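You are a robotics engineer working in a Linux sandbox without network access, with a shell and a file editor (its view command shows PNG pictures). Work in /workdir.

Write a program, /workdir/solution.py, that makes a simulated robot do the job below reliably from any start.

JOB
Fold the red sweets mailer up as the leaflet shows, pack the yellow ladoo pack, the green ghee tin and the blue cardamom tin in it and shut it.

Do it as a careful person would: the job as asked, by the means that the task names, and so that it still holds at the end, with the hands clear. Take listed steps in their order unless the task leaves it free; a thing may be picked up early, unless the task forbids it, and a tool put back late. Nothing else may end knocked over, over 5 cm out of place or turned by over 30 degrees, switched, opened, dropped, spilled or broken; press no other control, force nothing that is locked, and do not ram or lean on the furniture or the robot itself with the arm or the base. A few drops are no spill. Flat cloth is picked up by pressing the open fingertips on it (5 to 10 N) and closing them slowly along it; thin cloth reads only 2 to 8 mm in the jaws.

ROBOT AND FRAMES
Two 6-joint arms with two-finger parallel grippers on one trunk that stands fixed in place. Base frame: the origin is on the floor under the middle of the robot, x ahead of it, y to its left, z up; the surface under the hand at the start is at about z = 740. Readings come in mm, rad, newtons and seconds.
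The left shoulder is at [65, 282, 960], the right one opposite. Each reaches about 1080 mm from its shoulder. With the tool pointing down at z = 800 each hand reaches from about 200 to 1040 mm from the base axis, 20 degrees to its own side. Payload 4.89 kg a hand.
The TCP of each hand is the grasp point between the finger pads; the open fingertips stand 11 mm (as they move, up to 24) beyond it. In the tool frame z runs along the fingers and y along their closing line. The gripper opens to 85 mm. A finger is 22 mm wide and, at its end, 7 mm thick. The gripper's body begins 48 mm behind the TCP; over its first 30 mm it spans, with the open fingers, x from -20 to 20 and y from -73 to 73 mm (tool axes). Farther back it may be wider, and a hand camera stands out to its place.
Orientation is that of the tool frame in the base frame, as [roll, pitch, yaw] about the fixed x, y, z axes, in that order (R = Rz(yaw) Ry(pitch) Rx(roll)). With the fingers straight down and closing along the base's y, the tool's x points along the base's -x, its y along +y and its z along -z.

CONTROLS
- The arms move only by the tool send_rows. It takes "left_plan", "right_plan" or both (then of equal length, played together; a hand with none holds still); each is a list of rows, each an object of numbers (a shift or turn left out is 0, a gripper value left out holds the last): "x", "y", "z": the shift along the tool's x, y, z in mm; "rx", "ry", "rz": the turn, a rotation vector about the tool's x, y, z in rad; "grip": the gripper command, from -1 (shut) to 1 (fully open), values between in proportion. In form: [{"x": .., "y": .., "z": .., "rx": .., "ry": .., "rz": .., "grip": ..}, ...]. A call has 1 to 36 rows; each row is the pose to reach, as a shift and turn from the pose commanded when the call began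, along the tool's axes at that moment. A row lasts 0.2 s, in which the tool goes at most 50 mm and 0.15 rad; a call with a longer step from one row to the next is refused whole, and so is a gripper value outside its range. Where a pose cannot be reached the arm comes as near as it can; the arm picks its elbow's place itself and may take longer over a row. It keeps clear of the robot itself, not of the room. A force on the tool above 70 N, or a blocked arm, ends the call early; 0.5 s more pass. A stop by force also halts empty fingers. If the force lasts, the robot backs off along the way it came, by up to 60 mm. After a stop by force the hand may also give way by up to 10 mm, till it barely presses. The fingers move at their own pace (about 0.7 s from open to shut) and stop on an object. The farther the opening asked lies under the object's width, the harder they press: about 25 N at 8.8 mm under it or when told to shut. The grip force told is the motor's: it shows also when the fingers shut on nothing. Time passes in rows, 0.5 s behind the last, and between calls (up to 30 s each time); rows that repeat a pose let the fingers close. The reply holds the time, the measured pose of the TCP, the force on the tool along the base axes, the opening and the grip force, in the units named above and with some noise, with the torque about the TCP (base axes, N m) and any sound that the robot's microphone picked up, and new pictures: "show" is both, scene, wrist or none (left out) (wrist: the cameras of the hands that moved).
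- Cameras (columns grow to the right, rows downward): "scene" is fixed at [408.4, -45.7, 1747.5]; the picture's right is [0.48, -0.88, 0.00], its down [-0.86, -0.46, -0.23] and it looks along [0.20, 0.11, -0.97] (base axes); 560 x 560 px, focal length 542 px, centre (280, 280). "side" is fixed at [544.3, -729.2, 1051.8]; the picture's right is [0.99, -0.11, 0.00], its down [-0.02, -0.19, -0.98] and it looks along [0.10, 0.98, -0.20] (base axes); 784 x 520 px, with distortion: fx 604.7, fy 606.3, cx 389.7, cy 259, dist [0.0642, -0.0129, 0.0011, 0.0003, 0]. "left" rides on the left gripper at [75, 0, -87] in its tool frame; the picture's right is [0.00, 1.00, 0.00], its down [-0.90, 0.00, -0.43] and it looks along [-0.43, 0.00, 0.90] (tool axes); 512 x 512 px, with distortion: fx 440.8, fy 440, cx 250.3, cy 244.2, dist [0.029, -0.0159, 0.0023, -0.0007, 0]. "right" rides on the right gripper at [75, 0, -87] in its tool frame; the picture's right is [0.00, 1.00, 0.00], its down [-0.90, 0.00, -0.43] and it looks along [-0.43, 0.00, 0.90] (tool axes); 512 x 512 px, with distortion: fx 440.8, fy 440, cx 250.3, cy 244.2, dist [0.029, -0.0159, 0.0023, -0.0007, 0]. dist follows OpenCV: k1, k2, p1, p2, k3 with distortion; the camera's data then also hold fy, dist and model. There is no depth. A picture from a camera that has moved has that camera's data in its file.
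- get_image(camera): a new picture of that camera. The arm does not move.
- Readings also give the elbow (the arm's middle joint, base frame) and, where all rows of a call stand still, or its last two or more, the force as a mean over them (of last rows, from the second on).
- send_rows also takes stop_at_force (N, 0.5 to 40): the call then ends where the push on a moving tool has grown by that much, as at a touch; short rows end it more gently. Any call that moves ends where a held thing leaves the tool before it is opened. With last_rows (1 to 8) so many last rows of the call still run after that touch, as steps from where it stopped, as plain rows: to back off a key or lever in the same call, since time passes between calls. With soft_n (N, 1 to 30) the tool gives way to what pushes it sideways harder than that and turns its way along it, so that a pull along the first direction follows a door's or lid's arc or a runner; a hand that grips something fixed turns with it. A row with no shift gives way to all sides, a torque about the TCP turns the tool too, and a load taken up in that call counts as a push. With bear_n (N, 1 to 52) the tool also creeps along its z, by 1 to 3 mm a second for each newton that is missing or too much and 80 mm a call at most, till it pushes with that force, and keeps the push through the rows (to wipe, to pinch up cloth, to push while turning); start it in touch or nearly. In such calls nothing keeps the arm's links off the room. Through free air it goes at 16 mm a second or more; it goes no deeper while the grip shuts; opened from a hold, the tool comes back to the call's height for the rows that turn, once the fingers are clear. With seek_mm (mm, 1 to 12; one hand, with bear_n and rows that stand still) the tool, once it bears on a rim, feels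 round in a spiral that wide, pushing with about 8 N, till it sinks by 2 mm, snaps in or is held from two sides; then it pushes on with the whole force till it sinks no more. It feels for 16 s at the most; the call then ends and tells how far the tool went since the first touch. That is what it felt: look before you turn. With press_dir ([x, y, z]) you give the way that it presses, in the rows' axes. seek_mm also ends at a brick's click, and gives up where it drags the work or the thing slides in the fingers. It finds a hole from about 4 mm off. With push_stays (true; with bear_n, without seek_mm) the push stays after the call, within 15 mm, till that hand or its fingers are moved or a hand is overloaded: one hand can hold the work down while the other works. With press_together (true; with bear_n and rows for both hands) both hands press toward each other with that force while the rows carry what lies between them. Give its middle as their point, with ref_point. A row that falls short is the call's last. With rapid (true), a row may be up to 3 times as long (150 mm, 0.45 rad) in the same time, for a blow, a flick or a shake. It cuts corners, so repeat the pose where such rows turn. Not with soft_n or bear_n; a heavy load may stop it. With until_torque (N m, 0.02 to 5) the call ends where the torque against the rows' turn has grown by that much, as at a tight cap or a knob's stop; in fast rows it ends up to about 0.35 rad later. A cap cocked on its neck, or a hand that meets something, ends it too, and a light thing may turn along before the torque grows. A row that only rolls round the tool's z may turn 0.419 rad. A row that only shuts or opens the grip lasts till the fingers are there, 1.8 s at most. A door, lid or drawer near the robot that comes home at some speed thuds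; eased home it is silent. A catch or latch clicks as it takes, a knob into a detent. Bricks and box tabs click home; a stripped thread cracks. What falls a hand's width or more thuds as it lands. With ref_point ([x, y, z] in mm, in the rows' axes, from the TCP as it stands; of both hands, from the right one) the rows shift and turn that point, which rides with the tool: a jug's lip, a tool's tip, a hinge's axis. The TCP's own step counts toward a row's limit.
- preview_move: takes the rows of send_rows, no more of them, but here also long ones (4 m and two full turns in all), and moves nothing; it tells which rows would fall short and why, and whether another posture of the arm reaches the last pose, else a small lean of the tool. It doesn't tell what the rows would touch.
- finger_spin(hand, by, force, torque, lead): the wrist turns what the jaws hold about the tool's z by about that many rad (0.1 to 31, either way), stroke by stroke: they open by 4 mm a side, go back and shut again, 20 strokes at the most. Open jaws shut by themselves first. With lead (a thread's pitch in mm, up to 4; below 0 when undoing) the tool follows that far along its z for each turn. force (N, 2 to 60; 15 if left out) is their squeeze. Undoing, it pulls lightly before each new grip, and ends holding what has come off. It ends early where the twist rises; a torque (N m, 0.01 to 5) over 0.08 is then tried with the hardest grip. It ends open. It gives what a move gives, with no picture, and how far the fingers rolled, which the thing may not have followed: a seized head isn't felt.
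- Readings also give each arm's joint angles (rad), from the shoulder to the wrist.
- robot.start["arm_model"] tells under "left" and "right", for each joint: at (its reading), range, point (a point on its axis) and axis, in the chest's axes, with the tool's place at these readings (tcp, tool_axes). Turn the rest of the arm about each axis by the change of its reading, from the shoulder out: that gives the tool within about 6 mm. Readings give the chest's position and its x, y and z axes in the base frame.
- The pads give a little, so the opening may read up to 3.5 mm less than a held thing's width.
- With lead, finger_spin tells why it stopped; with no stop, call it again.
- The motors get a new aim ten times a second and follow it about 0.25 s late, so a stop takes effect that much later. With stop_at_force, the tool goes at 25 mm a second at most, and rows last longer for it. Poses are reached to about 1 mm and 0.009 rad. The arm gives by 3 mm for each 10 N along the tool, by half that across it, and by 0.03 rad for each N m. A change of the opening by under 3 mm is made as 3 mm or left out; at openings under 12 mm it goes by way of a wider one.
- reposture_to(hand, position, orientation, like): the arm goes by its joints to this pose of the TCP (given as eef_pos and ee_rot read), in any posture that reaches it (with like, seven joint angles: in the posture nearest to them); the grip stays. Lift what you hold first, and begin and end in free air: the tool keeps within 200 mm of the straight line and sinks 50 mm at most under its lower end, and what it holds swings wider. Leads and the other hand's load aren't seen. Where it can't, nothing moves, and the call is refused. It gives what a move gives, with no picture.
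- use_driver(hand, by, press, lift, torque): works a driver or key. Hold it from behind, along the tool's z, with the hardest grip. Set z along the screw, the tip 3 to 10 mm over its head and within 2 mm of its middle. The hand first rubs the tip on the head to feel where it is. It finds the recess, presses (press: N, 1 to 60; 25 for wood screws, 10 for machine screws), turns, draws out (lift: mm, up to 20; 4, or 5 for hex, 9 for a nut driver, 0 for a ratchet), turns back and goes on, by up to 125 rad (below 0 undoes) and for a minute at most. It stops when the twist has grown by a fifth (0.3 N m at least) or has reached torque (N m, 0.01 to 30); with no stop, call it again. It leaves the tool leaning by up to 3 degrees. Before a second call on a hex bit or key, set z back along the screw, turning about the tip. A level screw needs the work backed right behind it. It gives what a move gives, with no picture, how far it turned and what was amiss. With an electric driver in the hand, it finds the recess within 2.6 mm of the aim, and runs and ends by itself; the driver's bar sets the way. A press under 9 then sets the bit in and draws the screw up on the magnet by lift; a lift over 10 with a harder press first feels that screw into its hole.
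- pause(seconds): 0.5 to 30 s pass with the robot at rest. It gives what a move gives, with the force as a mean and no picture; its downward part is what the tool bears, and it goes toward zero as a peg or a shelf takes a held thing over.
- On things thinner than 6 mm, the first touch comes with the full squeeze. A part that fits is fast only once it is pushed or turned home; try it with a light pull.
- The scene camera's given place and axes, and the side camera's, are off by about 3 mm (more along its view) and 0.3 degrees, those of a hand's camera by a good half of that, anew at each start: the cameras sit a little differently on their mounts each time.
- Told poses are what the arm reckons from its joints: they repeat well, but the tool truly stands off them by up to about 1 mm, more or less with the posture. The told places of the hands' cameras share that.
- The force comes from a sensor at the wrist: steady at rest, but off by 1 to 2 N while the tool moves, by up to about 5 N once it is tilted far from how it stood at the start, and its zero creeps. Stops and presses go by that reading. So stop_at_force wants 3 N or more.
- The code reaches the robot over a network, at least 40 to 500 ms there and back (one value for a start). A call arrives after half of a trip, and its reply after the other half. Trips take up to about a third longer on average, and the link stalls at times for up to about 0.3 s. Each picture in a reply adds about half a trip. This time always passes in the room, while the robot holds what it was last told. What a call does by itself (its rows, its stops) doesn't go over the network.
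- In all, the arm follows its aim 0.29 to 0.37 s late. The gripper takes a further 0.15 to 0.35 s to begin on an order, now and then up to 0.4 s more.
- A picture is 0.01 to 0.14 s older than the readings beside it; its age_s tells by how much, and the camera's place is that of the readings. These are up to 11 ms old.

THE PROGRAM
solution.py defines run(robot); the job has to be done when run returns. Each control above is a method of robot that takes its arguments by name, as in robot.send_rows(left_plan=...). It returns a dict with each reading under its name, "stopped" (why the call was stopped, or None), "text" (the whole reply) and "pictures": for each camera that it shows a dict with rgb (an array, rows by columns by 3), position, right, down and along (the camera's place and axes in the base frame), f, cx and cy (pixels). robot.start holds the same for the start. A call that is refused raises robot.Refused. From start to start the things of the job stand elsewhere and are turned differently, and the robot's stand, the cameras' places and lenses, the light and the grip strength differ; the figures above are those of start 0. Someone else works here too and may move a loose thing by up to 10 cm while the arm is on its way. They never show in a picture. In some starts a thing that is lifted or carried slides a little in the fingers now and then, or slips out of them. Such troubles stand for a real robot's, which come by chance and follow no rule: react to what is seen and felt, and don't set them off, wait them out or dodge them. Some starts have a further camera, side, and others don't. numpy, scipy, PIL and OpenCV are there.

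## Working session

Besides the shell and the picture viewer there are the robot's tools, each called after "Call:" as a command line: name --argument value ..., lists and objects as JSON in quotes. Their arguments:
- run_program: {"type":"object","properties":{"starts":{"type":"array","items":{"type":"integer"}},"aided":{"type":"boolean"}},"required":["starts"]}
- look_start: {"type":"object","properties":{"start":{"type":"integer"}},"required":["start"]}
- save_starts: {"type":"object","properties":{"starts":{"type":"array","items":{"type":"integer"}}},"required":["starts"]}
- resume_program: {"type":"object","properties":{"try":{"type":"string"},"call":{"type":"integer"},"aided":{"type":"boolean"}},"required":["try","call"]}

Start 0 reads:
t: 0.0
left_eef_pos: [516.4, 300.6, 1059.3]
left_ee_rot: [3.142, 0.0, 3.14]
left_contact_force: [0.0, 0.0, 0.0]
left_torque: [0.0, 0.0, 0.0]
left_finger_gap: 85.3
left_grasp_force: 0.0
left_joint angles: [-0.031, -0.073, 0.0, 1.855, 1.784, 1.571, -0.033]
left_elbow: [29.1, 411.9, 1384.0]
right_eef_pos: [523.0, -202.0, 1059.4]
right_ee_rot: [-3.141, 0.002, -3.141]
right_contact_force: [0.0, 0.0, 0.0]
right_torque: [0.0, 0.0, 0.0]
right_finger_gap: 85.3
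right_grasp_force: 0.2
right_joint angles: [0.175, 0.024, 0.0, 1.761, 1.787, 1.571, 0.175]
right_elbow: [68.9, -411.0, 1385.0]
chest position: [0.0, -0.0, 960.1]
chest axes: [[1.0, 0.0, 0.0], [0.0, 1.0, 0.0], [0.0, 0.0, 1.0]]
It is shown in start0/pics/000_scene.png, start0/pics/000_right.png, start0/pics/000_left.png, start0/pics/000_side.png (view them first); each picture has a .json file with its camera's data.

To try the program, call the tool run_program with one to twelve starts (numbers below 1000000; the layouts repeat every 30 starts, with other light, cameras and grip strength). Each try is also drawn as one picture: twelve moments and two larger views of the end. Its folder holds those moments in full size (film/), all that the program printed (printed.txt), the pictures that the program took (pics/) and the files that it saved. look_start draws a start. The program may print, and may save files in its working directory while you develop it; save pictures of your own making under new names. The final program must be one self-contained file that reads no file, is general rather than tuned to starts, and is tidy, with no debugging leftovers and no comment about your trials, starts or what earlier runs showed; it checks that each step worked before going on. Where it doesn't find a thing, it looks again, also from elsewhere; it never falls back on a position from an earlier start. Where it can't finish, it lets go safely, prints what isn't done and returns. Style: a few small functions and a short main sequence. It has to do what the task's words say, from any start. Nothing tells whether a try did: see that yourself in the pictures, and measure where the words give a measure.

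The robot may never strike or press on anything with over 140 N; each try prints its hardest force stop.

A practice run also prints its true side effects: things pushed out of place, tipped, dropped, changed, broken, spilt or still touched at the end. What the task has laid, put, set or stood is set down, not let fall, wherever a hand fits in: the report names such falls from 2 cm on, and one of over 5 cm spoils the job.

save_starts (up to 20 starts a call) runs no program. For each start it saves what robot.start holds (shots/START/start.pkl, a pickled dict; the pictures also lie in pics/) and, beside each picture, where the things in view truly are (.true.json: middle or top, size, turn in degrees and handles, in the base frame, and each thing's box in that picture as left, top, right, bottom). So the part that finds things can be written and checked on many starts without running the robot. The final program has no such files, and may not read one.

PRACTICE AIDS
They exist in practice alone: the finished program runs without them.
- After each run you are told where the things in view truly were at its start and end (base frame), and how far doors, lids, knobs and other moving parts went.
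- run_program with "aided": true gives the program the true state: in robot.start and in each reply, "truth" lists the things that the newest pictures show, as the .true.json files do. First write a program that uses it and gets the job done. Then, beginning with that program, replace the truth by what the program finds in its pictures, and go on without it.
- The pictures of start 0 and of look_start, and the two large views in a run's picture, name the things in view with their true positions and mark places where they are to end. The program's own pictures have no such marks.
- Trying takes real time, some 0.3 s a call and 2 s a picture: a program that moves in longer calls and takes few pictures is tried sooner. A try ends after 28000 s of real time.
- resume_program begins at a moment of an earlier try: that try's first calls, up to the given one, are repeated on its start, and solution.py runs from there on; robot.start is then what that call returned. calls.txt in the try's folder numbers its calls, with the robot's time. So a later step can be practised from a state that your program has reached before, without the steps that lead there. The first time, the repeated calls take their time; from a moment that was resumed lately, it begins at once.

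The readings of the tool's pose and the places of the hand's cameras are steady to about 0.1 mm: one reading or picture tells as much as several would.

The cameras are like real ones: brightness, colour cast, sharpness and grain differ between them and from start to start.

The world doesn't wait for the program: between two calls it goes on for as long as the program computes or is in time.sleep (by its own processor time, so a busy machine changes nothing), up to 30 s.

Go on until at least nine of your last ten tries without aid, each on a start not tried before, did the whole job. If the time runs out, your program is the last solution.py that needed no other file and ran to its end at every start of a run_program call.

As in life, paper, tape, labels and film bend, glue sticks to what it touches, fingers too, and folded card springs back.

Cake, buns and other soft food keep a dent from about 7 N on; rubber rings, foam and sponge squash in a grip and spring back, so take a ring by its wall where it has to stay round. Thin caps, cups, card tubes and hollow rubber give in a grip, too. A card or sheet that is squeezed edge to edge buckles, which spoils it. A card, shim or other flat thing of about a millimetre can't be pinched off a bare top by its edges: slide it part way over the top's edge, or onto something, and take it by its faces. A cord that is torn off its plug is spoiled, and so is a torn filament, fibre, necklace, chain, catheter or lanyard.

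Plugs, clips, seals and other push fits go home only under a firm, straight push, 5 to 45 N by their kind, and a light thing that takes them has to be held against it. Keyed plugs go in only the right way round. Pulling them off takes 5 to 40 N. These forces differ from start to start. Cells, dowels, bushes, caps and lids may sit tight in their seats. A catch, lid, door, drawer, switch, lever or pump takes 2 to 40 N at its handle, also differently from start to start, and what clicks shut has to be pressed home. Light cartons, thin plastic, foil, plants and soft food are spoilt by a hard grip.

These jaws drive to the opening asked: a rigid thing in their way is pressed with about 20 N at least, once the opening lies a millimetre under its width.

```bash
cd /workdir && ls -laR . | head -50 && cat start0/pics/*.json && nproc && free -g && python3 -V
```

```text
.:
total 16
drwxr-xr-x  4 agent agent 4096 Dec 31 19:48 .
drwxr-xr-x 22 root  root  4096 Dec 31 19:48 ..
drwxr-xr-x  2 agent agent 4096 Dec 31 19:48 pics
drwxr-xr-x  3 agent agent 4096 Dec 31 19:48 start0

./pics:
total 8
drwxr-xr-x 2 agent agent 4096 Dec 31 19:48 .
drwxr-xr-x 4 agent agent 4096 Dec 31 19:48 ..

./start0:
total 12
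drwxr-xr-x 3 agent agent 4096 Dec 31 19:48 .
drwxr-xr-x 4 agent agent 4096 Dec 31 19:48 ..
drwxr-xr-x 2 agent agent 4096 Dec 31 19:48 pics

./start0/pics:
total 1760
drwxr-xr-x 2 agent agent   4096 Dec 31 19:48 .
drwxr-xr-x 3 agent agent   4096 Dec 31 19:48 ..
-rw-r--r-- 1 agent agent    270 Jan  1  1970 000_left.json
-rw-r--r-- 1 agent agent 391345 Jan  1  1970 000_left.png
-rw-r--r-- 1 agent agent    272 Jan  1  1970 000_right.json
-rw-r--r-- 1 agent agent 362667 Jan  1  1970 000_right.png
-rw-r--r-- 1 agent agent    196 Jan  1  1970 000_scene.json
-rw-r--r-- 1 agent agent 503336 Jan  1  1970 000_scene.png
-rw-r--r-- 1 agent agent    275 Jan  1  1970 000_side.json
-rw-r--r-- 1 agent agent 512083 Jan  1  1970 000_side.png
{"position": [441.5, 300.4, 1146.7], "right": [0.0022, 1.0, 0.0007], "down": [0.903, -0.0023, 0.4297], "along": [0.4297, -0.0004, -0.903], "f": 440.8, "cx": 250.3, "cy": 244.2, "fy": 440.0, "dist": [0.029, -0.0159, 0.0023, -0.0007, 0], "model": "radial", "age_s": 0.039}{"position": [447.6, -202.0, 1147.5], "right": [0.0004, 1.0, 0.0011], "down": [0.9026, -0.0009, 0.4305], "along": [0.4305, 0.0008, -0.9026], "f": 440.8, "cx": 250.3, "cy": 244.2, "fy": 440.0, "dist": [0.029, -0.0159, 0.0023, -0.0007, 0], "model": "radial", "age_s": 0.046}{"position": [408.4, -45.7, 1747.5], "right": [0.4774, -0.8787, 0.0], "down": [-0.8554, -0.4648, -0.2285], "along": [0.2008, 0.1091, -0.9735], "f": 542.1, "cx": 280.0, "cy": 280.0, "age_s": 0.068}{"position": [544.3, -729.2, 1051.8], "right": [0.9943, -0.1064, 0.0], "down": [-0.0208, -0.1942, -0.9807], "along": [0.1044, 0.9752, -0.1953], "f": 604.7, "cx": 389.7, "cy": 259.0, "fy": 606.3, "dist": [0.0642, -0.0129, 0.0011, 0.0003, 0], "model": "radial", "age_s": 0.057}2
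               total        used        free      shared  buff/cache   available
Mem:               3           0           3           0           0           3
Swap:              0           0           0
Python 3.13.15
```

View /workdir/start0/pics/000_scene.png

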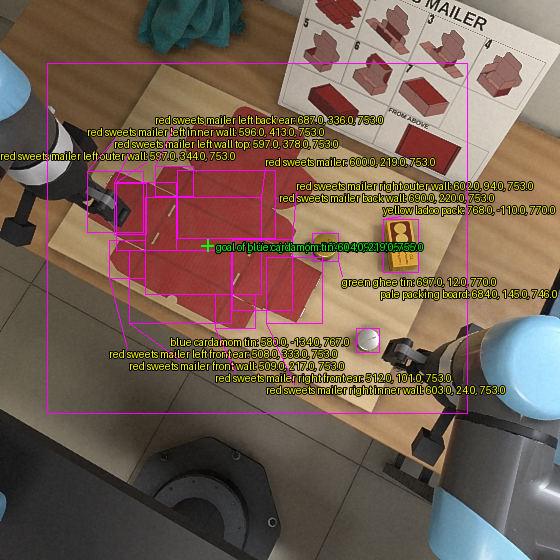

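View /workdir/start0/pics/000_side.png

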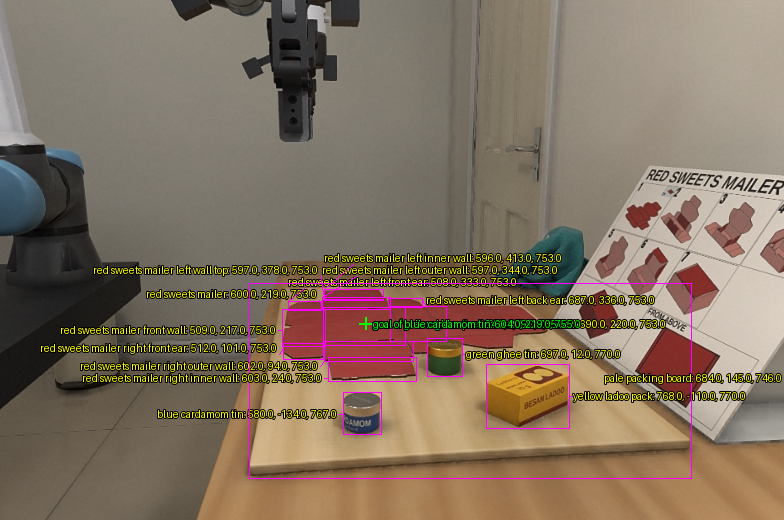

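View /workdir/start0/pics/000_left.png

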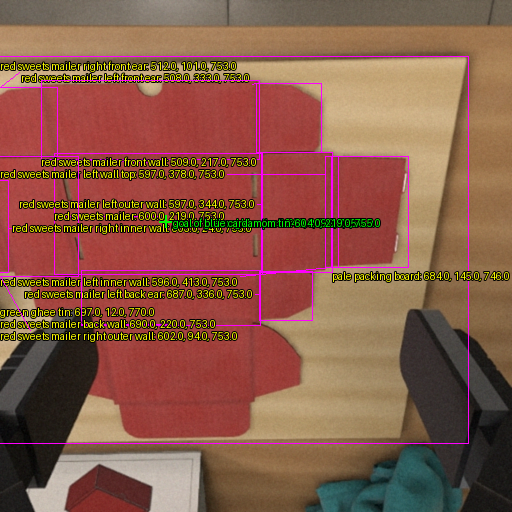

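View /workdir/start0/pics/000_right.png

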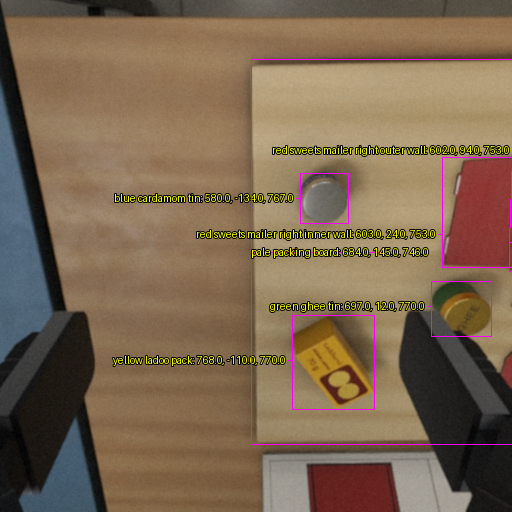

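Call:
save_starts --starts '[0,1,2,3,4,5,6,7,8,9,10,11,12,13,14,15,16,17,18,19]'

```text
shots/0: start.pkl, pics/000_scene.true.json, pics/000_right.true.json, pics/000_left.true.json, pics/000_side.true.json
shots/1: start.pkl, pics/000_scene.true.json, pics/000_right.true.json, pics/000_left.true.json, pics/000_side.true.json
shots/2: start.pkl, pics/000_scene.true.json, pics/000_right.true.json, pics/000_left.true.json, pics/000_side.true.json
shots/3: start.pkl, pics/000_scene.true.json, pics/000_right.true.json, pics/000_left.true.json, pics/000_side.true.json
shots/4: start.pkl, pics/000_scene.true.json, pics/000_right.true.json, pics/000_left.true.json, pics/000_side.true.json
shots/5: start.pkl, pics/000_scene.true.json, pics/000_right.true.json, pics/000_left.true.json, pics/000_side.true.json
shots/6: start.pkl, pics/000_scene.true.json, pics/000_right.true.json, pics/000_left.true.json, pics/000_side.true.json
shots/7: start.pkl, pics/000_scene.true.json, pics/000_right.true.json, pics/000_left.true.json, pics/000_side.true.json
shots/8: start.pkl, pics/000_scene.true.json, pics/000_right.true.json, pics/000_left.true.json, pics/000_side.true.json
shots/9: start.pkl, pics/000_scene.true.json, pics/000_right.true.json, pics/000_left.true.json, pics/000_side.true.json
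shots/10: start.pkl, pics/000_scene.true.json, pics/000_right.true.json, pics/000_left.true.json, pics/000_side.true.json
shots/11: start.pkl, pics/000_scene.true.json, pics/000_right.true.json, pics/000_left.true.json, pics/000_side.true.json
shots/12: start.pkl, pics/000_scene.true.json, pics/000_right.true.json, pics/000_left.true.json, pics/000_side.true.json
shots/13: start.pkl, pics/000_scene.true.json, pics/000_right.true.json, pics/000_left.true.json, pics/000_side.true.json
shots/14: start.pkl, pics/000_scene.true.json, pics/000_right.true.json, pics/000_left.true.json, pics/000_side.true.json
shots/15: start.pkl, pics/000_scene.true.json, pics/000_right.true.json, pics/000_left.true.json, pics/000_side.true.json
shots/16: start.pkl, pics/000_scene.true.json, pics/000_right.true.json, pics/000_left.true.json, pics/000_side.true.json
shots/17: start.pkl, pics/000_scene.true.json, pics/000_right.true.json, pics/000_left.true.json, pics/000_side.true.json
shots/18: start.pkl, pics/000_scene.true.json, pics/000_right.true.json, pics/000_left.true.json, pics/000_side.true.json
shots/19: start.pkl, pics/000_scene.true.json, pics/000_right.true.json, pics/000_left.true.json, pics/000_side.true.json
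```

```bash
cd /workdir && ls -R shots/0; python3 -c "
import json
d=json.load(open('shots/0/pics/000_scene.true.json'))
print(type(d))
for t in (d if isinstance(d,list) else d.items()): print(t)
import pickle
s=pickle.load(open('shots/0/start.pkl','rb'))
for k,v in s.items():
    if k=='pictures':
        for c,p in v.items(): print(c,{a:(b if a!='rgb' else b.shape) for a,b in p.items()})
    else: print(k,v)
"
```

```text
shots/0:
pics
start.pkl

shots/0/pics:
000_left.json
000_left.png
000_left.true.json
000_right.json
000_right.png
000_right.true.json
000_scene.json
000_scene.png
000_scene.true.json
000_side.json
000_side.png
000_side.true.json
<class 'dict'>
('time_s', 0.0)
('things', [{'name': 'red sweets mailer', 'centre': [600.0, 219.0, 753.0], 'size': [186.0, 118.0, 3.0], 'yaw': -89.0, 'tilt': 0, 'foot_top_z': [752.0, 755.0], 'box': [145, 197, 261, 294]}, {'name': 'yellow ladoo pack', 'centre': [768.0, -110.0, 770.0], 'size': [88.0, 46.0, 36.0], 'yaw': 34.0, 'tilt': 0, 'foot_top_z': [752.0, 788.0], 'box': [383, 219, 418, 272]}, {'name': 'red sweets mailer inside', 'top': [604.0, 219.0, 755.0], 'size': [142.0, 91.0], 'yaw': -89.0}, {'name': 'green ghee tin', 'centre': [697.0, 12.0, 770.0], 'size': [46.0, 46.0, 36.0], 'yaw': 160.0, 'tilt': 0, 'foot_top_z': [752.0, 788.0], 'box': [312, 233, 338, 261]}, {'name': 'blue cardamom tin', 'centre': [580.0, -134.0, 767.0], 'size': [40.0, 40.0, 30.0], 'yaw': -45.0, 'tilt': 0, 'foot_top_z': [752.0, 782.0], 'box': [356, 328, 379, 352]}, {'name': 'red sweets mailer left front ear', 'centre': [508.0, 333.0, 753.0], 'handles': [[512.0, 354.0, 753.0]], 'moves': 'turns', 'axis': [1.0, 0.02, 0.0], 'pivot': [507.0, 307.0, 753.0], 'now': -0.0, 'shut_open': [90.0, 0.0], 'box': [109, 240, 145, 278]}, {'name': 'red sweets mailer front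 wall', 'centre': [509.0, 217.0, 753.0], 'moves': 'turns', 'axis': [-0.02, 1.0, 0.0], 'pivot': [541.0, 217.0, 753.0], 'now': 0.0, 'shut_open': [90.0, 0.0], 'box': [129, 250, 231, 323]}, {'name': 'red sweets mailer left outer wall', 'centre': [597.0, 344.0, 753.0], 'moves': 'turns', 'axis': [1.0, 0.02, 0.0], 'pivot': [598.0, 312.0, 753.0], 'now': 0.0, 'shut_open': [90.0, 0.0], 'box': [116, 182, 176, 250]}, {'name': 'red sweets mailer left wall top', 'centre': [597.0, 378.0, 753.0], 'moves': 'turns', 'axis': [1.0, 0.02, 0.0], 'pivot': [597.0, 375.0, 753.0], 'now': -0.0, 'shut_open': [90.0, 0.0], 'box': [114, 183, 146, 234]}, {'name': 'red sweets mailer left inner wall', 'centre': [596.0, 413.0, 753.0], 'handles': [[596.0, 436.0, 753.0]], 'moves': 'turns', 'axis': [1.0, 0.02, 0.0], 'pivot': [597.0, 382.0, 753.0], 'now': -0.0, 'shut_open': [90.0, 0.0], 'box': [87, 171, 143, 232]}, {'name': 'red sweets mailer left back ear', 'centre': [687.0, 336.0, 753.0], 'handles': [[682.0, 357.0, 753.0]], 'moves': 'turns', 'axis': [1.0, 0.02, 0.0], 'pivot': [689.0, 310.0, 753.0], 'now': 0.0, 'shut_open': [90.0, 0.0], 'box': [155, 166, 193, 196]}, {'name': 'red sweets mailer back wall', 'centre': [690.0, 220.0, 753.0], 'moves': 'turns', 'axis': [0.02, -1.0, 0.0], 'pivot': [658.0, 220.0, 753.0], 'now': -0.0, 'shut_open': [90.0, 0.0], 'box': [177, 170, 275, 238]}, {'name': 'red sweets mailer right front ear', 'centre': [512.0, 101.0, 753.0], 'handles': [[517.0, 80.0, 753.0]], 'moves': 'turns', 'axis': [-1.0, -0.02, 0.0], 'pivot': [510.0, 127.0, 753.0], 'now': -0.0, 'shut_open': [90.0, 0.0], 'box': [215, 294, 255, 328]}, {'name': 'red sweets mailer right outer wall', 'centre': [602.0, 94.0, 753.0], 'moves': 'turns', 'axis': [-1.0, -0.02, 0.0], 'pivot': [601.0, 125.0, 753.0], 'now': 0.0, 'shut_open':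 [90.0, 0.0], 'box': [232, 239, 292, 310]}, {'name': 'pale packing board', 'centre': [684.0, 145.0, 746.0], 'size': [680.0, 440.0, 12.0], 'yaw': -89.0, 'tilt': 0, 'foot_top_z': [740.0, 752.0], 'box': [47, 63, 467, 413]}, {'name': 'red sweets mailer right inner wall', 'centre': [603.0, 24.0, 753.0], 'handles': [[603.0, 1.0, 753.0]], 'moves': 'turns', 'axis': [-1.0, -0.02, 0.0], 'pivot': [602.0, 56.0, 753.0], 'now': -0.0, 'shut_open': [90.0, 0.0], 'box': [266, 257, 322, 323]}])
stopped None
text t: 0.0
left_eef_pos: [516.4, 300.6, 1059.3]
left_ee_rot: [3.142, 0.0, 3.14]
left_contact_force: [0.0, 0.0, 0.0]
left_torque: [0.0, 0.0, 0.0]
left_finger_gap: 85.3
left_grasp_force: 0.0
left_joint angles: [-0.031, -0.073, 0.0, 1.855, 1.784, 1.571, -0.033]
left_elbow: [29.1, 411.9, 1384.0]
right_eef_pos: [523.0, -202.0, 1059.4]
right_ee_rot: [-3.141, 0.002, -3.141]
right_contact_force: [0.0, 0.0, 0.0]
right_torque: [0.0, 0.0, 0.0]
right_finger_gap: 85.3
right_grasp_force: 0.2
right_joint angles: [0.175, 0.024, 0.0, 1.761, 1.787, 1.571, 0.175]
right_elbow: [68.9, -411.0, 1385.0]
chest position: [0.0, -0.0, 960.1]
chest axes: [[1.0, 0.0, 0.0], [0.0, 1.0, 0.0], [0.0, 0.0, 1.0]]
t 0.0
left_eef_pos [516.4, 300.6, 1059.3]
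left_ee_rot [3.142, 0.0, 3.14]
left_contact_force [0.0, 0.0, 0.0]
left_torque [0.0, 0.0, 0.0]
left_finger_gap 85.3
left_grasp_force 0.0
left_joint angles [-0.031, -0.073, 0.0, 1.855, 1.784, 1.571, -0.033]
left_elbow [29.1, 411.9, 1384.0]
right_eef_pos [523.0, -202.0, 1059.4]
right_ee_rot [-3.141, 0.002, -3.141]
right_contact_force [0.0, 0.0, 0.0]
right_torque [0.0, 0.0, 0.0]
right_finger_gap 85.3
right_grasp_force 0.2
right_joint angles [0.175, 0.024, 0.0, 1.761, 1.787, 1.571, 0.175]
right_elbow [68.9, -411.0, 1385.0]
chest position [0.0, -0.0, 960.1]
chest axes [[1.0, 0.0, 0.0], [0.0, 1.0, 0.0], [0.0, 0.0, 1.0]]
scene {'position': array([ 408.4,  -45.7, 1747.5]), 'right': array([ 0.4774, -0.8787,  0.    ]), 'down': array([-0.8554, -0.4648, -0.2285]), 'along': array([ 0.2008,  0.1091, -0.9735]), 'f': 542.1, 'cx': 280.0, 'cy': 280.0, 'age_s': 0.068, 'rgb': (560, 560, 3)}
right {'position': array([ 447.6, -202. , 1147.5]), 'right': array([4.0e-04, 1.0e+00, 1.1e-03]), 'down': array([ 9.026e-01, -9.000e-04,  4.305e-01]), 'along': array([ 4.305e-01,  8.000e-04, -9.026e-01]), 'f': 440.8, 'cx': 250.3, 'cy': 244.2, 'fy': 440.0, 'dist': array([ 0.029 , -0.0159,  0.0023, -0.0007,  0.    ]), 'model': 'radial', 'age_s': 0.046, 'rgb': (512, 512, 3)}
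left {'position': array([ 441.5,  300.4, 1146.7]), 'right': array([2.2e-03, 1.0e+00, 7.0e-04]), 'down': array([ 0.903 , -0.0023,  0.4297]), 'along': array([ 4.297e-01, -4.000e-04, -9.030e-01]), 'f': 440.8, 'cx': 250.3, 'cy': 244.2, 'fy': 440.0, 'dist': array([ 0.029 , -0.0159,  0.0023, -0.0007,  0.    ]), 'model': 'radial', 'age_s': 0.039, 'rgb': (512, 512, 3)}
side {'position': array([ 544.3, -729.2, 1051.8]), 'right': array([ 0.9943, -0.1064,  0.    ]), 'down': array([-0.0208, -0.1942, -0.9807]), 'along': array([ 0.1044,  0.9752, -0.1953]), 'f': 604.7, 'cx': 389.7, 'cy': 259.0, 'fy': 606.3, 'dist': array([ 0.0642, -0.0129,  0.0011,  0.0003,  0.    ]), 'model': 'radial', 'age_s': 0.057, 'rgb': (520, 784, 3)}
arm_model {'left': {'at': [-0.03194, -0.07278, 0.0, 1.85598, 1.78338, 1.57115, -0.03368], 'range': [[-2.96706, 2.96706], [-1.65806, 1.95477], [0.0, 0.0], [0.03491, 2.86234], [-1.15192, 4.76475], [-2.96706, 2.96706], [-3.05433, 3.05433]], 'point': [[60.0, 420.0, 0.0], [64.4, 282.1, 0.0], [64.4, 282.1, 0.0], [29.3, 412.0, 423.9], [412.3, 424.2, 341.3], [416.4, 297.3, 341.3], [516.4, 300.5, 241.3]], 'axis': [[0.0, 0.0, -1.0], [-0.0319, 0.9995, 0.0], [0.0, 0.0, 0.0], [-0.0319, 0.9995, 0.0], [0.0319, -0.9995, 0.0], [0.9995, 0.0319, 0.0003], [-0.0003, -0.0003, 1.0]], 'slides': [False, False, False, False, False, False, False], 'tcp': [516.4, 300.6, 99.2], 'tool_axes': [[-1.0, 0.0017, -0.0003], [0.0017, 1.0, 0.0003], [0.0003, 0.0003, -1.0]]}, 'right': {'at': [0.17488, 0.02513, 0.0, 1.76051, 1.78669, 1.5701, 0.17471], 'range': [[-2.96706, 2.96706], [-1.65806, 1.95477], [0.0, 0.0], [0.03491, 2.86234], [-1.15192, 4.76475], [-2.96706, 2.96706], [-3.05433, 3.05433]], 'point': [[60.0, -420.0, 0.0], [36.0, -284.1, 0.0], [36.0, -284.1, 0.0], [69.3, -411.3, 424.9], [446.4, -344.7,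 341.3], [424.4, -219.6, 341.3], [522.9, -202.1, 241.4]], 'axis': [[0.0, 0.0, 1.0], [-0.1739, 0.9848, 0.0], [0.0, 0.0, 0.0], [-0.1739, 0.9848, 0.0], [0.1739, -0.9848, 0.0], [-0.9848, -0.1739, -0.0011], [0.0009, 0.0009, -1.0]], 'slides': [False, False, False, False, False, False, False], 'tcp': [523.1, -202.0, 99.3], 'tool_axes': [[-1.0, -0.0001, -0.0009], [-0.0001, 1.0, 0.0009], [0.0009, 0.0009, -1.0]]}}
```

Call:
save_starts --starts '[20,21,22,23,24,25,26,27,28,29]'

```text
shots/20: start.pkl, pics/000_scene.true.json, pics/000_right.true.json, pics/000_left.true.json, pics/000_side.true.json
shots/21: start.pkl, pics/000_scene.true.json, pics/000_right.true.json, pics/000_left.true.json, pics/000_side.true.json
shots/22: start.pkl, pics/000_scene.true.json, pics/000_right.true.json, pics/000_left.true.json, pics/000_side.true.json
shots/23: start.pkl, pics/000_scene.true.json, pics/000_right.true.json, pics/000_left.true.json, pics/000_side.true.json
shots/24: start.pkl, pics/000_scene.true.json, pics/000_right.true.json, pics/000_left.true.json, pics/000_side.true.json
shots/25: start.pkl, pics/000_scene.true.json, pics/000_right.true.json, pics/000_left.true.json, pics/000_side.true.json
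shots/26: start.pkl, pics/000_scene.true.json, pics/000_right.true.json, pics/000_left.true.json, pics/000_side.true.json
shots/27: start.pkl, pics/000_scene.true.json, pics/000_right.true.json, pics/000_left.true.json, pics/000_side.true.json
shots/28: start.pkl, pics/000_scene.true.json, pics/000_right.true.json, pics/000_left.true.json, pics/000_side.true.json
shots/29: start.pkl, pics/000_scene.true.json, pics/000_right.true.json, pics/000_left.true.json, pics/000_side.true.json
```

```bash
cd /workdir && mkdir -p v && python3 -c "
import json,pickle,numpy as np
from PIL import Image
for s in range(30):
    st=pickle.load(open(f'shots/{s}/start.pkl','rb'))
    T={}
    for c in st['pictures']:
        for t in json.load(open(f'shots/{s}/pics/000_{c}.true.json'))['things']: T[t['name']]=t
    m=T['red sweets mailer']; b=T.get('pale packing board')
    print(s,list(st['pictures']),'M',m['centre'],m['size'],m['yaw'],'in',T.get('red sweets mailer inside',{}).get('size'),'B',b['centre'],b['size'],b['yaw'])
    for n in T:
        if 'mailer' not in n and 'board' not in n: print('    ',n,T[n].get('centre'),T[n].get('size'),T[n].get('yaw'))
    print('    ',st['left_eef_pos'],st['right_eef_pos'],st['chest position'], len(T))
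ims=[]
for s in range(30):
    st=pickle.load(open(f'shots/{s}/start.pkl','rb'))
    ims.append(Image.fromarray(st['pictures']['scene']['rgb']))
for k in range(0,30,6):
    W=Image.new('RGB',(560*3,560*2))
    for i in range(6): W.paste(ims[k+i],((i%3)*560,(i//3)*560))
    W.save(f'v/scene_{k}.png')
"
```

```text
0 ['scene', 'right', 'left', 'side'] M [600.0, 219.0, 753.0] [186.0, 118.0, 3.0] -89.0 in [142.0, 91.0] B [684.0, 145.0, 746.0] [680.0, 440.0, 12.0] -89.0
     yellow ladoo pack [768.0, -110.0, 770.0] [88.0, 46.0, 36.0] 34.0
     green ghee tin [697.0, 12.0, 770.0] [46.0, 46.0, 36.0] 160.0
     blue cardamom tin [580.0, -134.0, 767.0] [40.0, 40.0, 30.0] -45.0
     [516.4, 300.6, 1059.3] [523.0, -202.0, 1059.4] [0.0, -0.0, 960.1] 16
1 ['scene', 'right', 'left', 'side'] M [537.0, 248.0, 753.0] [186.0, 118.0, 3.0] -150.0 in [142.0, 91.0] B [545.0, 159.0, 746.0] [680.0, 440.0, 12.0] -90.0
     yellow ladoo pack [626.0, -101.0, 770.0] [88.0, 46.0, 36.0] 171.0
     green ghee tin [472.0, -160.0, 770.0] [46.0, 46.0, 36.0] 9.0
     blue cardamom tin [402.0, 13.0, 767.0] [40.0, 40.0, 30.0] 16.0
     [570.6, 333.9, 1049.1] [540.3, -147.0, 1084.3] [0.0, 0.1, 960.0] 16Traceback (most recent call last):
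  File "<string>", line 10, in <module>
    print(s,list(st['pictures']),'M',m['centre'],m['size'],m['yaw'],'in',T.get('red sweets mailer inside',{}).get('size'),'B',b['centre'],b['size'],b['yaw'])
                                                                                                                              ~^^^^^^^^^^
TypeError: 'NoneType' object is not subscriptable
```

View /workdir/v/scene_0.png

```text
The path /workdir/v/scene_0.png does not exist. Please provide a valid path.
```

```bash
cd /workdir && mkdir -p v && python3 -c "
import json,pickle,numpy as np
from PIL import Image
for s in range(30):
    st=pickle.load(open(f'shots/{s}/start.pkl','rb'))
    T={}
    for c in st['pictures']:
        for t in json.load(open(f'shots/{s}/pics/000_{c}.true.json'))['things']: T[t['name']]=t
    m=T['red sweets mailer']; b=T.get('pale packing board',{})
    print(s,len(st['pictures']),'M',m['centre'],m['size'],m['yaw'],'in',T.get('red sweets mailer inside',{}).get('size'),'B',b.get('centre'),b.get('size'),b.get('yaw'), 'hands', st['left_eef_pos'],st['right_eef_pos'], len(T))
    print('      ',[(n,T[n].get('centre'),T[n].get('size'),T[n].get('yaw')) for n in T if 'mailer' not in n and 'board' not in n])
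ims=[]
for s in range(30):
    st=pickle.load(open(f'shots/{s}/start.pkl','rb'))
    ims.append(Image.fromarray(st['pictures']['scene']['rgb']))
for k in range(0,30,6):
    W=Image.new('RGB',(560*3,560*2))
    for i in range(6): W.paste(ims[k+i],((i%3)*560,(i//3)*560))
    W.save(f'v/scene_{k}.png')
"
```

```text
0 4 M [600.0, 219.0, 753.0] [186.0, 118.0, 3.0] -89.0 in [142.0, 91.0] B [684.0, 145.0, 746.0] [680.0, 440.0, 12.0] -89.0 hands [516.4, 300.6, 1059.3] [523.0, -202.0, 1059.4] 16
       [('yellow ladoo pack', [768.0, -110.0, 770.0], [88.0, 46.0, 36.0], 34.0), ('green ghee tin', [697.0, 12.0, 770.0], [46.0, 46.0, 36.0], 160.0), ('blue cardamom tin', [580.0, -134.0, 767.0], [40.0, 40.0, 30.0], -45.0)]
1 4 M [537.0, 248.0, 753.0] [186.0, 118.0, 3.0] -150.0 in [142.0, 91.0] B [545.0, 159.0, 746.0] [680.0, 440.0, 12.0] -90.0 hands [570.6, 333.9, 1049.1] [540.3, -147.0, 1084.3] 16
       [('yellow ladoo pack', [626.0, -101.0, 770.0], [88.0, 46.0, 36.0], 171.0), ('green ghee tin', [472.0, -160.0, 770.0], [46.0, 46.0, 36.0], 9.0), ('blue cardamom tin', [402.0, 13.0, 767.0], [40.0, 40.0, 30.0], 16.0)]
2 4 M [530.0, 260.0, 753.0] [186.0, 118.0, 3.0] -82.0 in [142.0, 91.0] B None None None hands [582.0, 350.1, 1028.1] [536.5, -161.6, 1032.9] 16
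       [('yellow ladoo pack', [688.0, -162.0, 770.0], [88.0, 46.0, 36.0], -65.0), ('green ghee tin', [545.0, -219.0, 770.0], [46.0, 46.0, 36.0], 60.0), ('blue cardamom tin', [419.0, -77.0, 767.0], [40.0, 40.0, 30.0], -25.0)]
3 4 M [445.0, 250.0, 753.0] [186.0, 118.0, 3.0] -107.0 in [142.0, 91.0] B [524.0, 150.0, 746.0] [680.0, 440.0, 12.0] -90.0 hands [549.2, 261.5, 993.8] [568.5, -190.8, 1031.9] 16
       [('yellow ladoo pack', [559.0, -184.0, 770.0], [88.0, 46.0, 36.0], -87.0), ('green ghee tin', [590.0, -48.0, 770.0], [46.0, 46.0, 36.0], -143.0), ('blue cardamom tin', [351.0, -177.0, 767.0], [40.0, 40.0, 30.0], -26.0)]
4 4 M [449.0, 128.0, 753.0] [186.0, 118.0, 3.0] -91.0 in [142.0, 91.0] B None None None hands [625.1, 207.9, 1073.2] [545.0, -252.4, 1013.9] 16
       [('yellow ladoo pack', [557.0, -266.0, 770.0], [88.0, 46.0, 36.0], 72.0), ('green ghee tin', [398.0, -222.0, 770.0], [46.0, 46.0, 36.0], 42.0), ('blue cardamom tin', [441.0, -142.0, 767.0], [40.0, 40.0, 30.0], 105.0)]
5 4 M [439.0, 138.0, 753.0] [186.0, 118.0, 3.0] -90.0 in [142.0, 91.0] B [522.0, 64.0, 746.0] [680.0, 440.0, 12.0] -90.0 hands [537.9, 158.7, 1057.7] [508.9, -233.9, 1023.0] 16
       [('yellow ladoo pack', [607.0, -160.0, 770.0], [88.0, 46.0, 36.0], 36.0), ('green ghee tin', [496.0, -148.0, 770.0], [46.0, 46.0, 36.0], 122.0), ('blue cardamom tin', [432.0, -302.0, 759.0], [40.0, 40.0, 30.0], 179.0)]
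6 4 M [481.0, 203.0, 753.0] [186.0, 118.0, 3.0] -79.0 in [142.0, 91.0] B [578.0, 116.0, 746.0] [680.0, 440.0, 12.0] -90.0 hands [675.8, 307.3, 1079.7] [697.2, -226.1, 1017.6] 16
       [('yellow ladoo pack', [660.0, -119.0, 770.0], [88.0, 46.0, 36.0], -103.0), ('green ghee tin', [457.0, -211.0, 770.0], [46.0, 46.0, 36.0], 139.0), ('blue cardamom tin', [439.0, -107.0, 767.0], [40.0, 40.0, 30.0], 79.0)]
7 4 M [522.0, 244.0, 753.0] [186.0, 118.0, 3.0] -73.0 in [142.0, 91.0] B [581.0, 198.0, 746.0] [680.0, 440.0, 12.0] -91.0 hands [541.4, 351.2, 1021.6] [544.7, -131.8, 1013.9] 16
       [('yellow ladoo pack', [443.0, -63.0, 770.0], [88.0, 46.0, 36.0], -27.0), ('green ghee tin', [442.0, -161.0, 764.0], [46.0, 46.0, 36.0], -164.0), ('blue cardamom tin', [705.0, -26.0, 767.0], [40.0, 40.0, 30.0], 17.0)]
8 4 M [441.0, 75.0, 753.0] [186.0, 118.0, 3.0] -90.0 in [142.0, 91.0] B [524.0, 0.0, 746.0] [680.0, 440.0, 12.0] -90.0 hands [557.4, 56.5, 1086.8] [545.2, -461.3, 1028.8] 16
       [('yellow ladoo pack', [386.0, -351.0, 768.0], [88.0, 46.0, 36.0], -128.0), ('green ghee tin', [553.0, -235.0, 770.0], [46.0, 46.0, 36.0], -85.0), ('blue cardamom tin', [539.0, -327.0, 767.0], [40.0, 40.0, 30.0], 112.0)]
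9 4 M [549.0, 118.0, 753.0] [186.0, 118.0, 3.0] -90.0 in [142.0, 91.0] B [632.0, 43.0, 746.0] [680.0, 440.0, 12.0] -90.0 hands [547.4, 121.6, 1055.5] [508.3, -326.0, 1026.3] 16
       [('yellow ladoo pack', [602.0, -255.0, 770.0], [88.0, 46.0, 36.0], -43.0), ('green ghee tin', [470.0, -268.0, 770.0], [46.0, 46.0, 36.0], -84.0), ('blue cardamom tin', [515.0, -158.0, 767.0], [40.0, 40.0, 30.0], -143.0)]
10 4 M [550.0, 220.0, 753.0] [186.0, 118.0, 3.0] -129.0 in [142.0, 91.0] B [580.0, 73.0, 746.0] [680.0, 440.0, 12.0] -92.0 hands [670.6, 280.6, 1008.4] [618.4, -235.6, 992.8] 16
       [('yellow ladoo pack', [688.0, -159.0, 770.0], [88.0, 46.0, 36.0], -96.0), ('green ghee tin', [567.0, -224.0, 770.0], [46.0, 46.0, 36.0], -115.0), ('blue cardamom tin', [575.0, -147.0, 767.0], [40.0, 40.0, 30.0], 56.0)]
11 4 M [552.0, 186.0, 753.0] [186.0, 118.0, 3.0] -91.0 in [142.0, 91.0] B [634.0, 110.0, 746.0] [680.0, 440.0, 12.0] -91.0 hands [593.2, 334.6, 1023.3] [669.0, -239.1, 1007.1] 16
       [('yellow ladoo pack', [718.0, -103.0, 770.0], [88.0, 46.0, 36.0], 78.0), ('green ghee tin', [605.0, -98.0, 770.0], [46.0, 46.0, 36.0], -152.0), ('blue cardamom tin', [699.0, -244.0, 762.0], [40.0, 40.0, 30.0], -26.0)]
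12 4 M [441.0, 225.0, 753.0] [186.0, 118.0, 3.0] -90.0 in [142.0, 91.0] B [524.0, 150.0, 746.0] [680.0, 440.0, 12.0] -90.0 hands [609.5, 407.0, 1060.5] [669.2, -223.8, 1047.2] 16
       [('yellow ladoo pack', [513.0, -209.0, 767.0], [88.0, 46.0, 36.0], 41.0), ('green ghee tin', [542.0, -9.0, 770.0], [46.0, 46.0, 36.0], 4.0), ('blue cardamom tin', [381.0, -73.0, 767.0], [40.0, 40.0, 30.0], -95.0), ('teal t-shirt', [878.0, 490.0, 775.0], None, None)]
13 4 M [502.0, 209.0, 753.0] [186.0, 118.0, 3.0] -81.0 in [142.0, 91.0] B None None None hands [625.3, 349.9, 1092.2] [525.4, -193.7, 1089.9] 16
       [('yellow ladoo pack', [421.0, -193.0, 770.0], [88.0, 46.0, 36.0], -111.0), ('green ghee tin', [664.0, -198.0, 770.0], [46.0, 46.0, 36.0], -169.0), ('blue cardamom tin', [666.0, -93.0, 767.0], [40.0, 40.0, 30.0], -33.0)]
14 4 M [620.0, 177.0, 753.0] [186.0, 118.0, 3.0] 23.0 in [142.0, 91.0] B [624.0, 100.0, 746.0] [680.0, 440.0, 12.0] -90.0 hands [617.7, 223.0, 1006.2] [521.3, -205.9, 1075.8] 16
       [('yellow ladoo pack', [698.0, -202.0, 770.0], [88.0, 46.0, 36.0], -179.0), ('green ghee tin', [500.0, -234.0, 770.0], [46.0, 46.0, 36.0], 7.0), ('blue cardamom tin', [505.0, -78.0, 767.0], [40.0, 40.0, 30.0], -129.0)]
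15 4 M [532.0, 87.0, 753.0] [186.0, 118.0, 3.0] 177.0 in [142.0, 91.0] B [524.0, 0.0, 746.0] [680.0, 440.0, 12.0] -90.0 hands [553.7, 88.7, 1003.8] [599.4, -410.9, 1093.2] 16
       [('yellow ladoo pack', [560.0, -316.0, 770.0], [88.0, 46.0, 36.0], 100.0), ('green ghee tin', [401.0, -297.0, 770.0], [46.0, 46.0, 36.0], -107.0), ('blue cardamom tin', [400.0, -220.0, 767.0], [40.0, 40.0, 30.0], 162.0)]
16 4 M [521.0, 274.0, 753.0] [186.0, 118.0, 3.0] -112.0 in [142.0, 91.0] B None None None hands [659.6, 413.0, 1073.8] [674.9, -205.1, 1016.1] 16
       [('yellow ladoo pack', [494.0, -62.0, 770.0], [88.0, 46.0, 36.0], 170.0), ('green ghee tin', [684.0, -180.0, 770.0], [46.0, 46.0, 36.0], -72.0), ('blue cardamom tin', [439.0, -196.0, 767.0], [40.0, 40.0, 30.0], -163.0), ('teal t-shirt', [928.0, 490.0, 775.0], None, None)]
17 4 M [461.0, 222.0, 753.0] [186.0, 118.0, 3.0] -105.0 in [142.0, 91.0] B [524.0, 150.0, 746.0] [680.0, 440.0, 12.0] -90.0 hands [520.4, 209.2, 1080.1] [585.5, -201.8, 1050.2] 16
       [('yellow ladoo pack', [599.0, -122.0, 770.0], [88.0, 46.0, 36.0], 20.0), ('green ghee tin', [567.0, -208.0, 764.0], [46.0, 46.0, 36.0], 119.0), ('blue cardamom tin', [457.0, -137.0, 767.0], [40.0, 40.0, 30.0], 71.0)]
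18 4 M [449.0, 163.0, 753.0] [186.0, 118.0, 3.0] -91.0 in [142.0, 91.0] B None None None hands [533.9, 330.0, 1055.0] [547.3, -121.2, 1036.5] 16
       [('yellow ladoo pack', [630.0, -81.0, 770.0], [88.0, 46.0, 36.0], -12.0), ('green ghee tin', [538.0, -57.0, 770.0], [46.0, 46.0, 36.0], -171.0), ('blue cardamom tin', [363.0, -45.0, 767.0], [40.0, 40.0, 30.0], -85.0)]
19 4 M [510.0, 146.0, 753.0] [186.0, 118.0, 3.0] -90.0 in [142.0, 91.0] B None None None hands [689.0, 376.6, 1029.0] [540.4, -149.6, 1034.9] 16
       [('yellow ladoo pack', [628.0, -160.0, 770.0], [88.0, 46.0, 36.0], -167.0), ('green ghee tin', [697.0, -54.0, 770.0], [46.0, 46.0, 36.0], 33.0), ('blue cardamom tin', [515.0, -114.0, 767.0], [40.0, 40.0, 30.0], -28.0), ('teal t-shirt', [928.0, 440.0, 775.0], None, None)]
20 4 M [499.0, 224.0, 753.0] [186.0, 118.0, 3.0] -91.0 in [142.0, 91.0] B [581.0, 148.0, 746.0] [680.0, 440.0, 12.0] -91.0 hands [670.0, 357.0, 1043.8] [544.3, -132.2, 1062.4] 16
       [('yellow ladoo pack', [641.0, -5.0, 770.0], [88.0, 46.0, 36.0], 170.0), ('green ghee tin', [498.0, -206.0, 765.0], [46.0, 46.0, 36.0], 168.0), ('blue cardamom tin', [410.0, -166.0, 767.0], [40.0, 40.0, 30.0], 100.0)]
21 4 M [660.0, 258.0, 753.0] [186.0, 118.0, 3.0] -35.0 in [142.0, 91.0] B [674.0, 128.0, 746.0] [680.0, 440.0, 12.0] -90.0 hands [582.4, 400.3, 1056.6] [591.4, -102.3, 1016.0] 16
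       [('yellow ladoo pack', [737.0, -28.0, 770.0], [88.0, 46.0, 36.0], 30.0), ('green ghee tin', [544.0, -75.0, 770.0], [46.0, 46.0, 36.0], 16.0), ('blue cardamom tin', [590.0, 17.0, 767.0], [40.0, 40.0, 30.0], -123.0)]
22 4 M [449.0, 145.0, 753.0] [186.0, 118.0, 3.0] -91.0 in [142.0, 91.0] B [530.0, 69.0, 746.0] [680.0, 440.0, 12.0] -91.0 hands [612.9, 155.0, 1016.0] [609.0, -254.0, 990.2] 16
       [('yellow ladoo pack', [626.0, -216.0, 770.0], [88.0, 46.0, 36.0], -45.0), ('green ghee tin', [352.0, -204.0, 770.0], [46.0, 46.0, 36.0], -100.0), ('blue cardamom tin', [539.0, -232.0, 767.0], [40.0, 40.0, 30.0], -103.0)]
23 4 M [601.0, 151.0, 753.0] [186.0, 118.0, 3.0] -90.0 in [142.0, 91.0] B [684.0, 77.0, 746.0] [680.0, 440.0, 12.0] -90.0 hands [669.6, 304.7, 1055.4] [525.6, -194.4, 1084.5] 16
       [('yellow ladoo pack', [666.0, -247.0, 770.0], [88.0, 46.0, 36.0], -115.0), ('green ghee tin', [812.0, -226.0, 770.0], [46.0, 46.0, 36.0], -20.0), ('blue cardamom tin', [791.0, -152.0, 767.0], [40.0, 40.0, 30.0], -4.0)]
24 4 M [503.0, 211.0, 753.0] [186.0, 118.0, 3.0] -89.0 in [142.0, 91.0] B None None None hands [705.7, 346.4, 1041.3] [538.9, -155.2, 1088.1] 16
       [('yellow ladoo pack', [667.0, -141.0, 770.0], [88.0, 46.0, 36.0], -66.0), ('green ghee tin', [466.0, -192.0, 770.0], [46.0, 46.0, 36.0], 84.0), ('blue cardamom tin', [479.0, -88.0, 767.0], [40.0, 40.0, 30.0], 63.0), ('teal t-shirt', [928.0, 490.0, 775.0], None, None)]
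25 4 M [425.0, 196.0, 753.0] [186.0, 118.0, 3.0] -90.0 in [142.0, 91.0] B [534.0, 163.0, 746.0] [680.0, 440.0, 12.0] -90.0 hands [675.9, 311.4, 1025.3] [675.4, -254.5, 998.7] 16
       [('yellow ladoo pack', [633.0, -75.0, 770.0], [88.0, 46.0, 36.0], -118.0), ('green ghee tin', [513.0, -193.0, 764.0], [46.0, 46.0, 36.0], -117.0), ('blue cardamom tin', [391.0, -162.0, 767.0], [40.0, 40.0, 30.0], 63.0), ('teal t-shirt', [878.0, 490.0, 775.0], None, None)]
26 4 M [491.0, 125.0, 753.0] [186.0, 118.0, 3.0] -90.0 in [142.0, 91.0] B [574.0, 50.0, 746.0] [680.0, 440.0, 12.0] -90.0 hands [682.7, 278.4, 1039.5] [631.9, -327.1, 1024.0] 16
       [('yellow ladoo pack', [602.0, -189.0, 770.0], [88.0, 46.0, 36.0], 64.0), ('green ghee tin', [598.0, -312.0, 763.0], [46.0, 46.0, 36.0], 79.0), ('blue cardamom tin', [491.0, -218.0, 767.0], [40.0, 40.0, 30.0], 17.0), ('teal t-shirt', [928.0, 391.0, 775.0], None, None)]
27 4 M [557.0, 218.0, 753.0] [186.0, 118.0, 3.0] -90.0 in [142.0, 91.0] B None None None hands [625.6, 389.4, 1033.1] [550.8, -105.1, 1069.8] 16
       [('yellow ladoo pack', [545.0, -213.0, 766.0], [88.0, 46.0, 36.0], 162.0), ('green ghee tin', [660.0, -1.0, 770.0], [46.0, 46.0, 36.0], -69.0), ('blue cardamom tin', [741.0, 8.0, 767.0], [40.0, 40.0, 30.0], 139.0)]
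28 4 M [498.0, 226.0, 753.0] [186.0, 118.0, 3.0] -90.0 in [142.0, 91.0] B [581.0, 150.0, 746.0] [680.0, 440.0, 12.0] -90.0 hands [527.8, 320.3, 1069.3] [652.0, -244.9, 1077.8] 16
       [('yellow ladoo pack', [691.0, -29.0, 770.0], [88.0, 46.0, 36.0], 122.0), ('green ghee tin', [523.0, -39.0, 770.0], [46.0, 46.0, 36.0], 141.0), ('blue cardamom tin', [572.0, -209.0, 759.0], [40.0, 40.0, 30.0], -2.0)]
29 4 M [542.0, 188.0, 753.0] [186.0, 118.0, 3.0] -60.0 in [142.0, 91.0] B None None None hands [666.3, 268.1, 1075.1] [654.8, -285.6, 1091.2] 16
       [('yellow ladoo pack', [669.0, -228.0, 770.0], [88.0, 46.0, 36.0], -128.0), ('green ghee tin', [415.0, -300.0, 770.0], [46.0, 46.0, 36.0], -26.0), ('blue cardamom tin', [530.0, -127.0, 767.0], [40.0, 40.0, 30.0], 52.0)]
```

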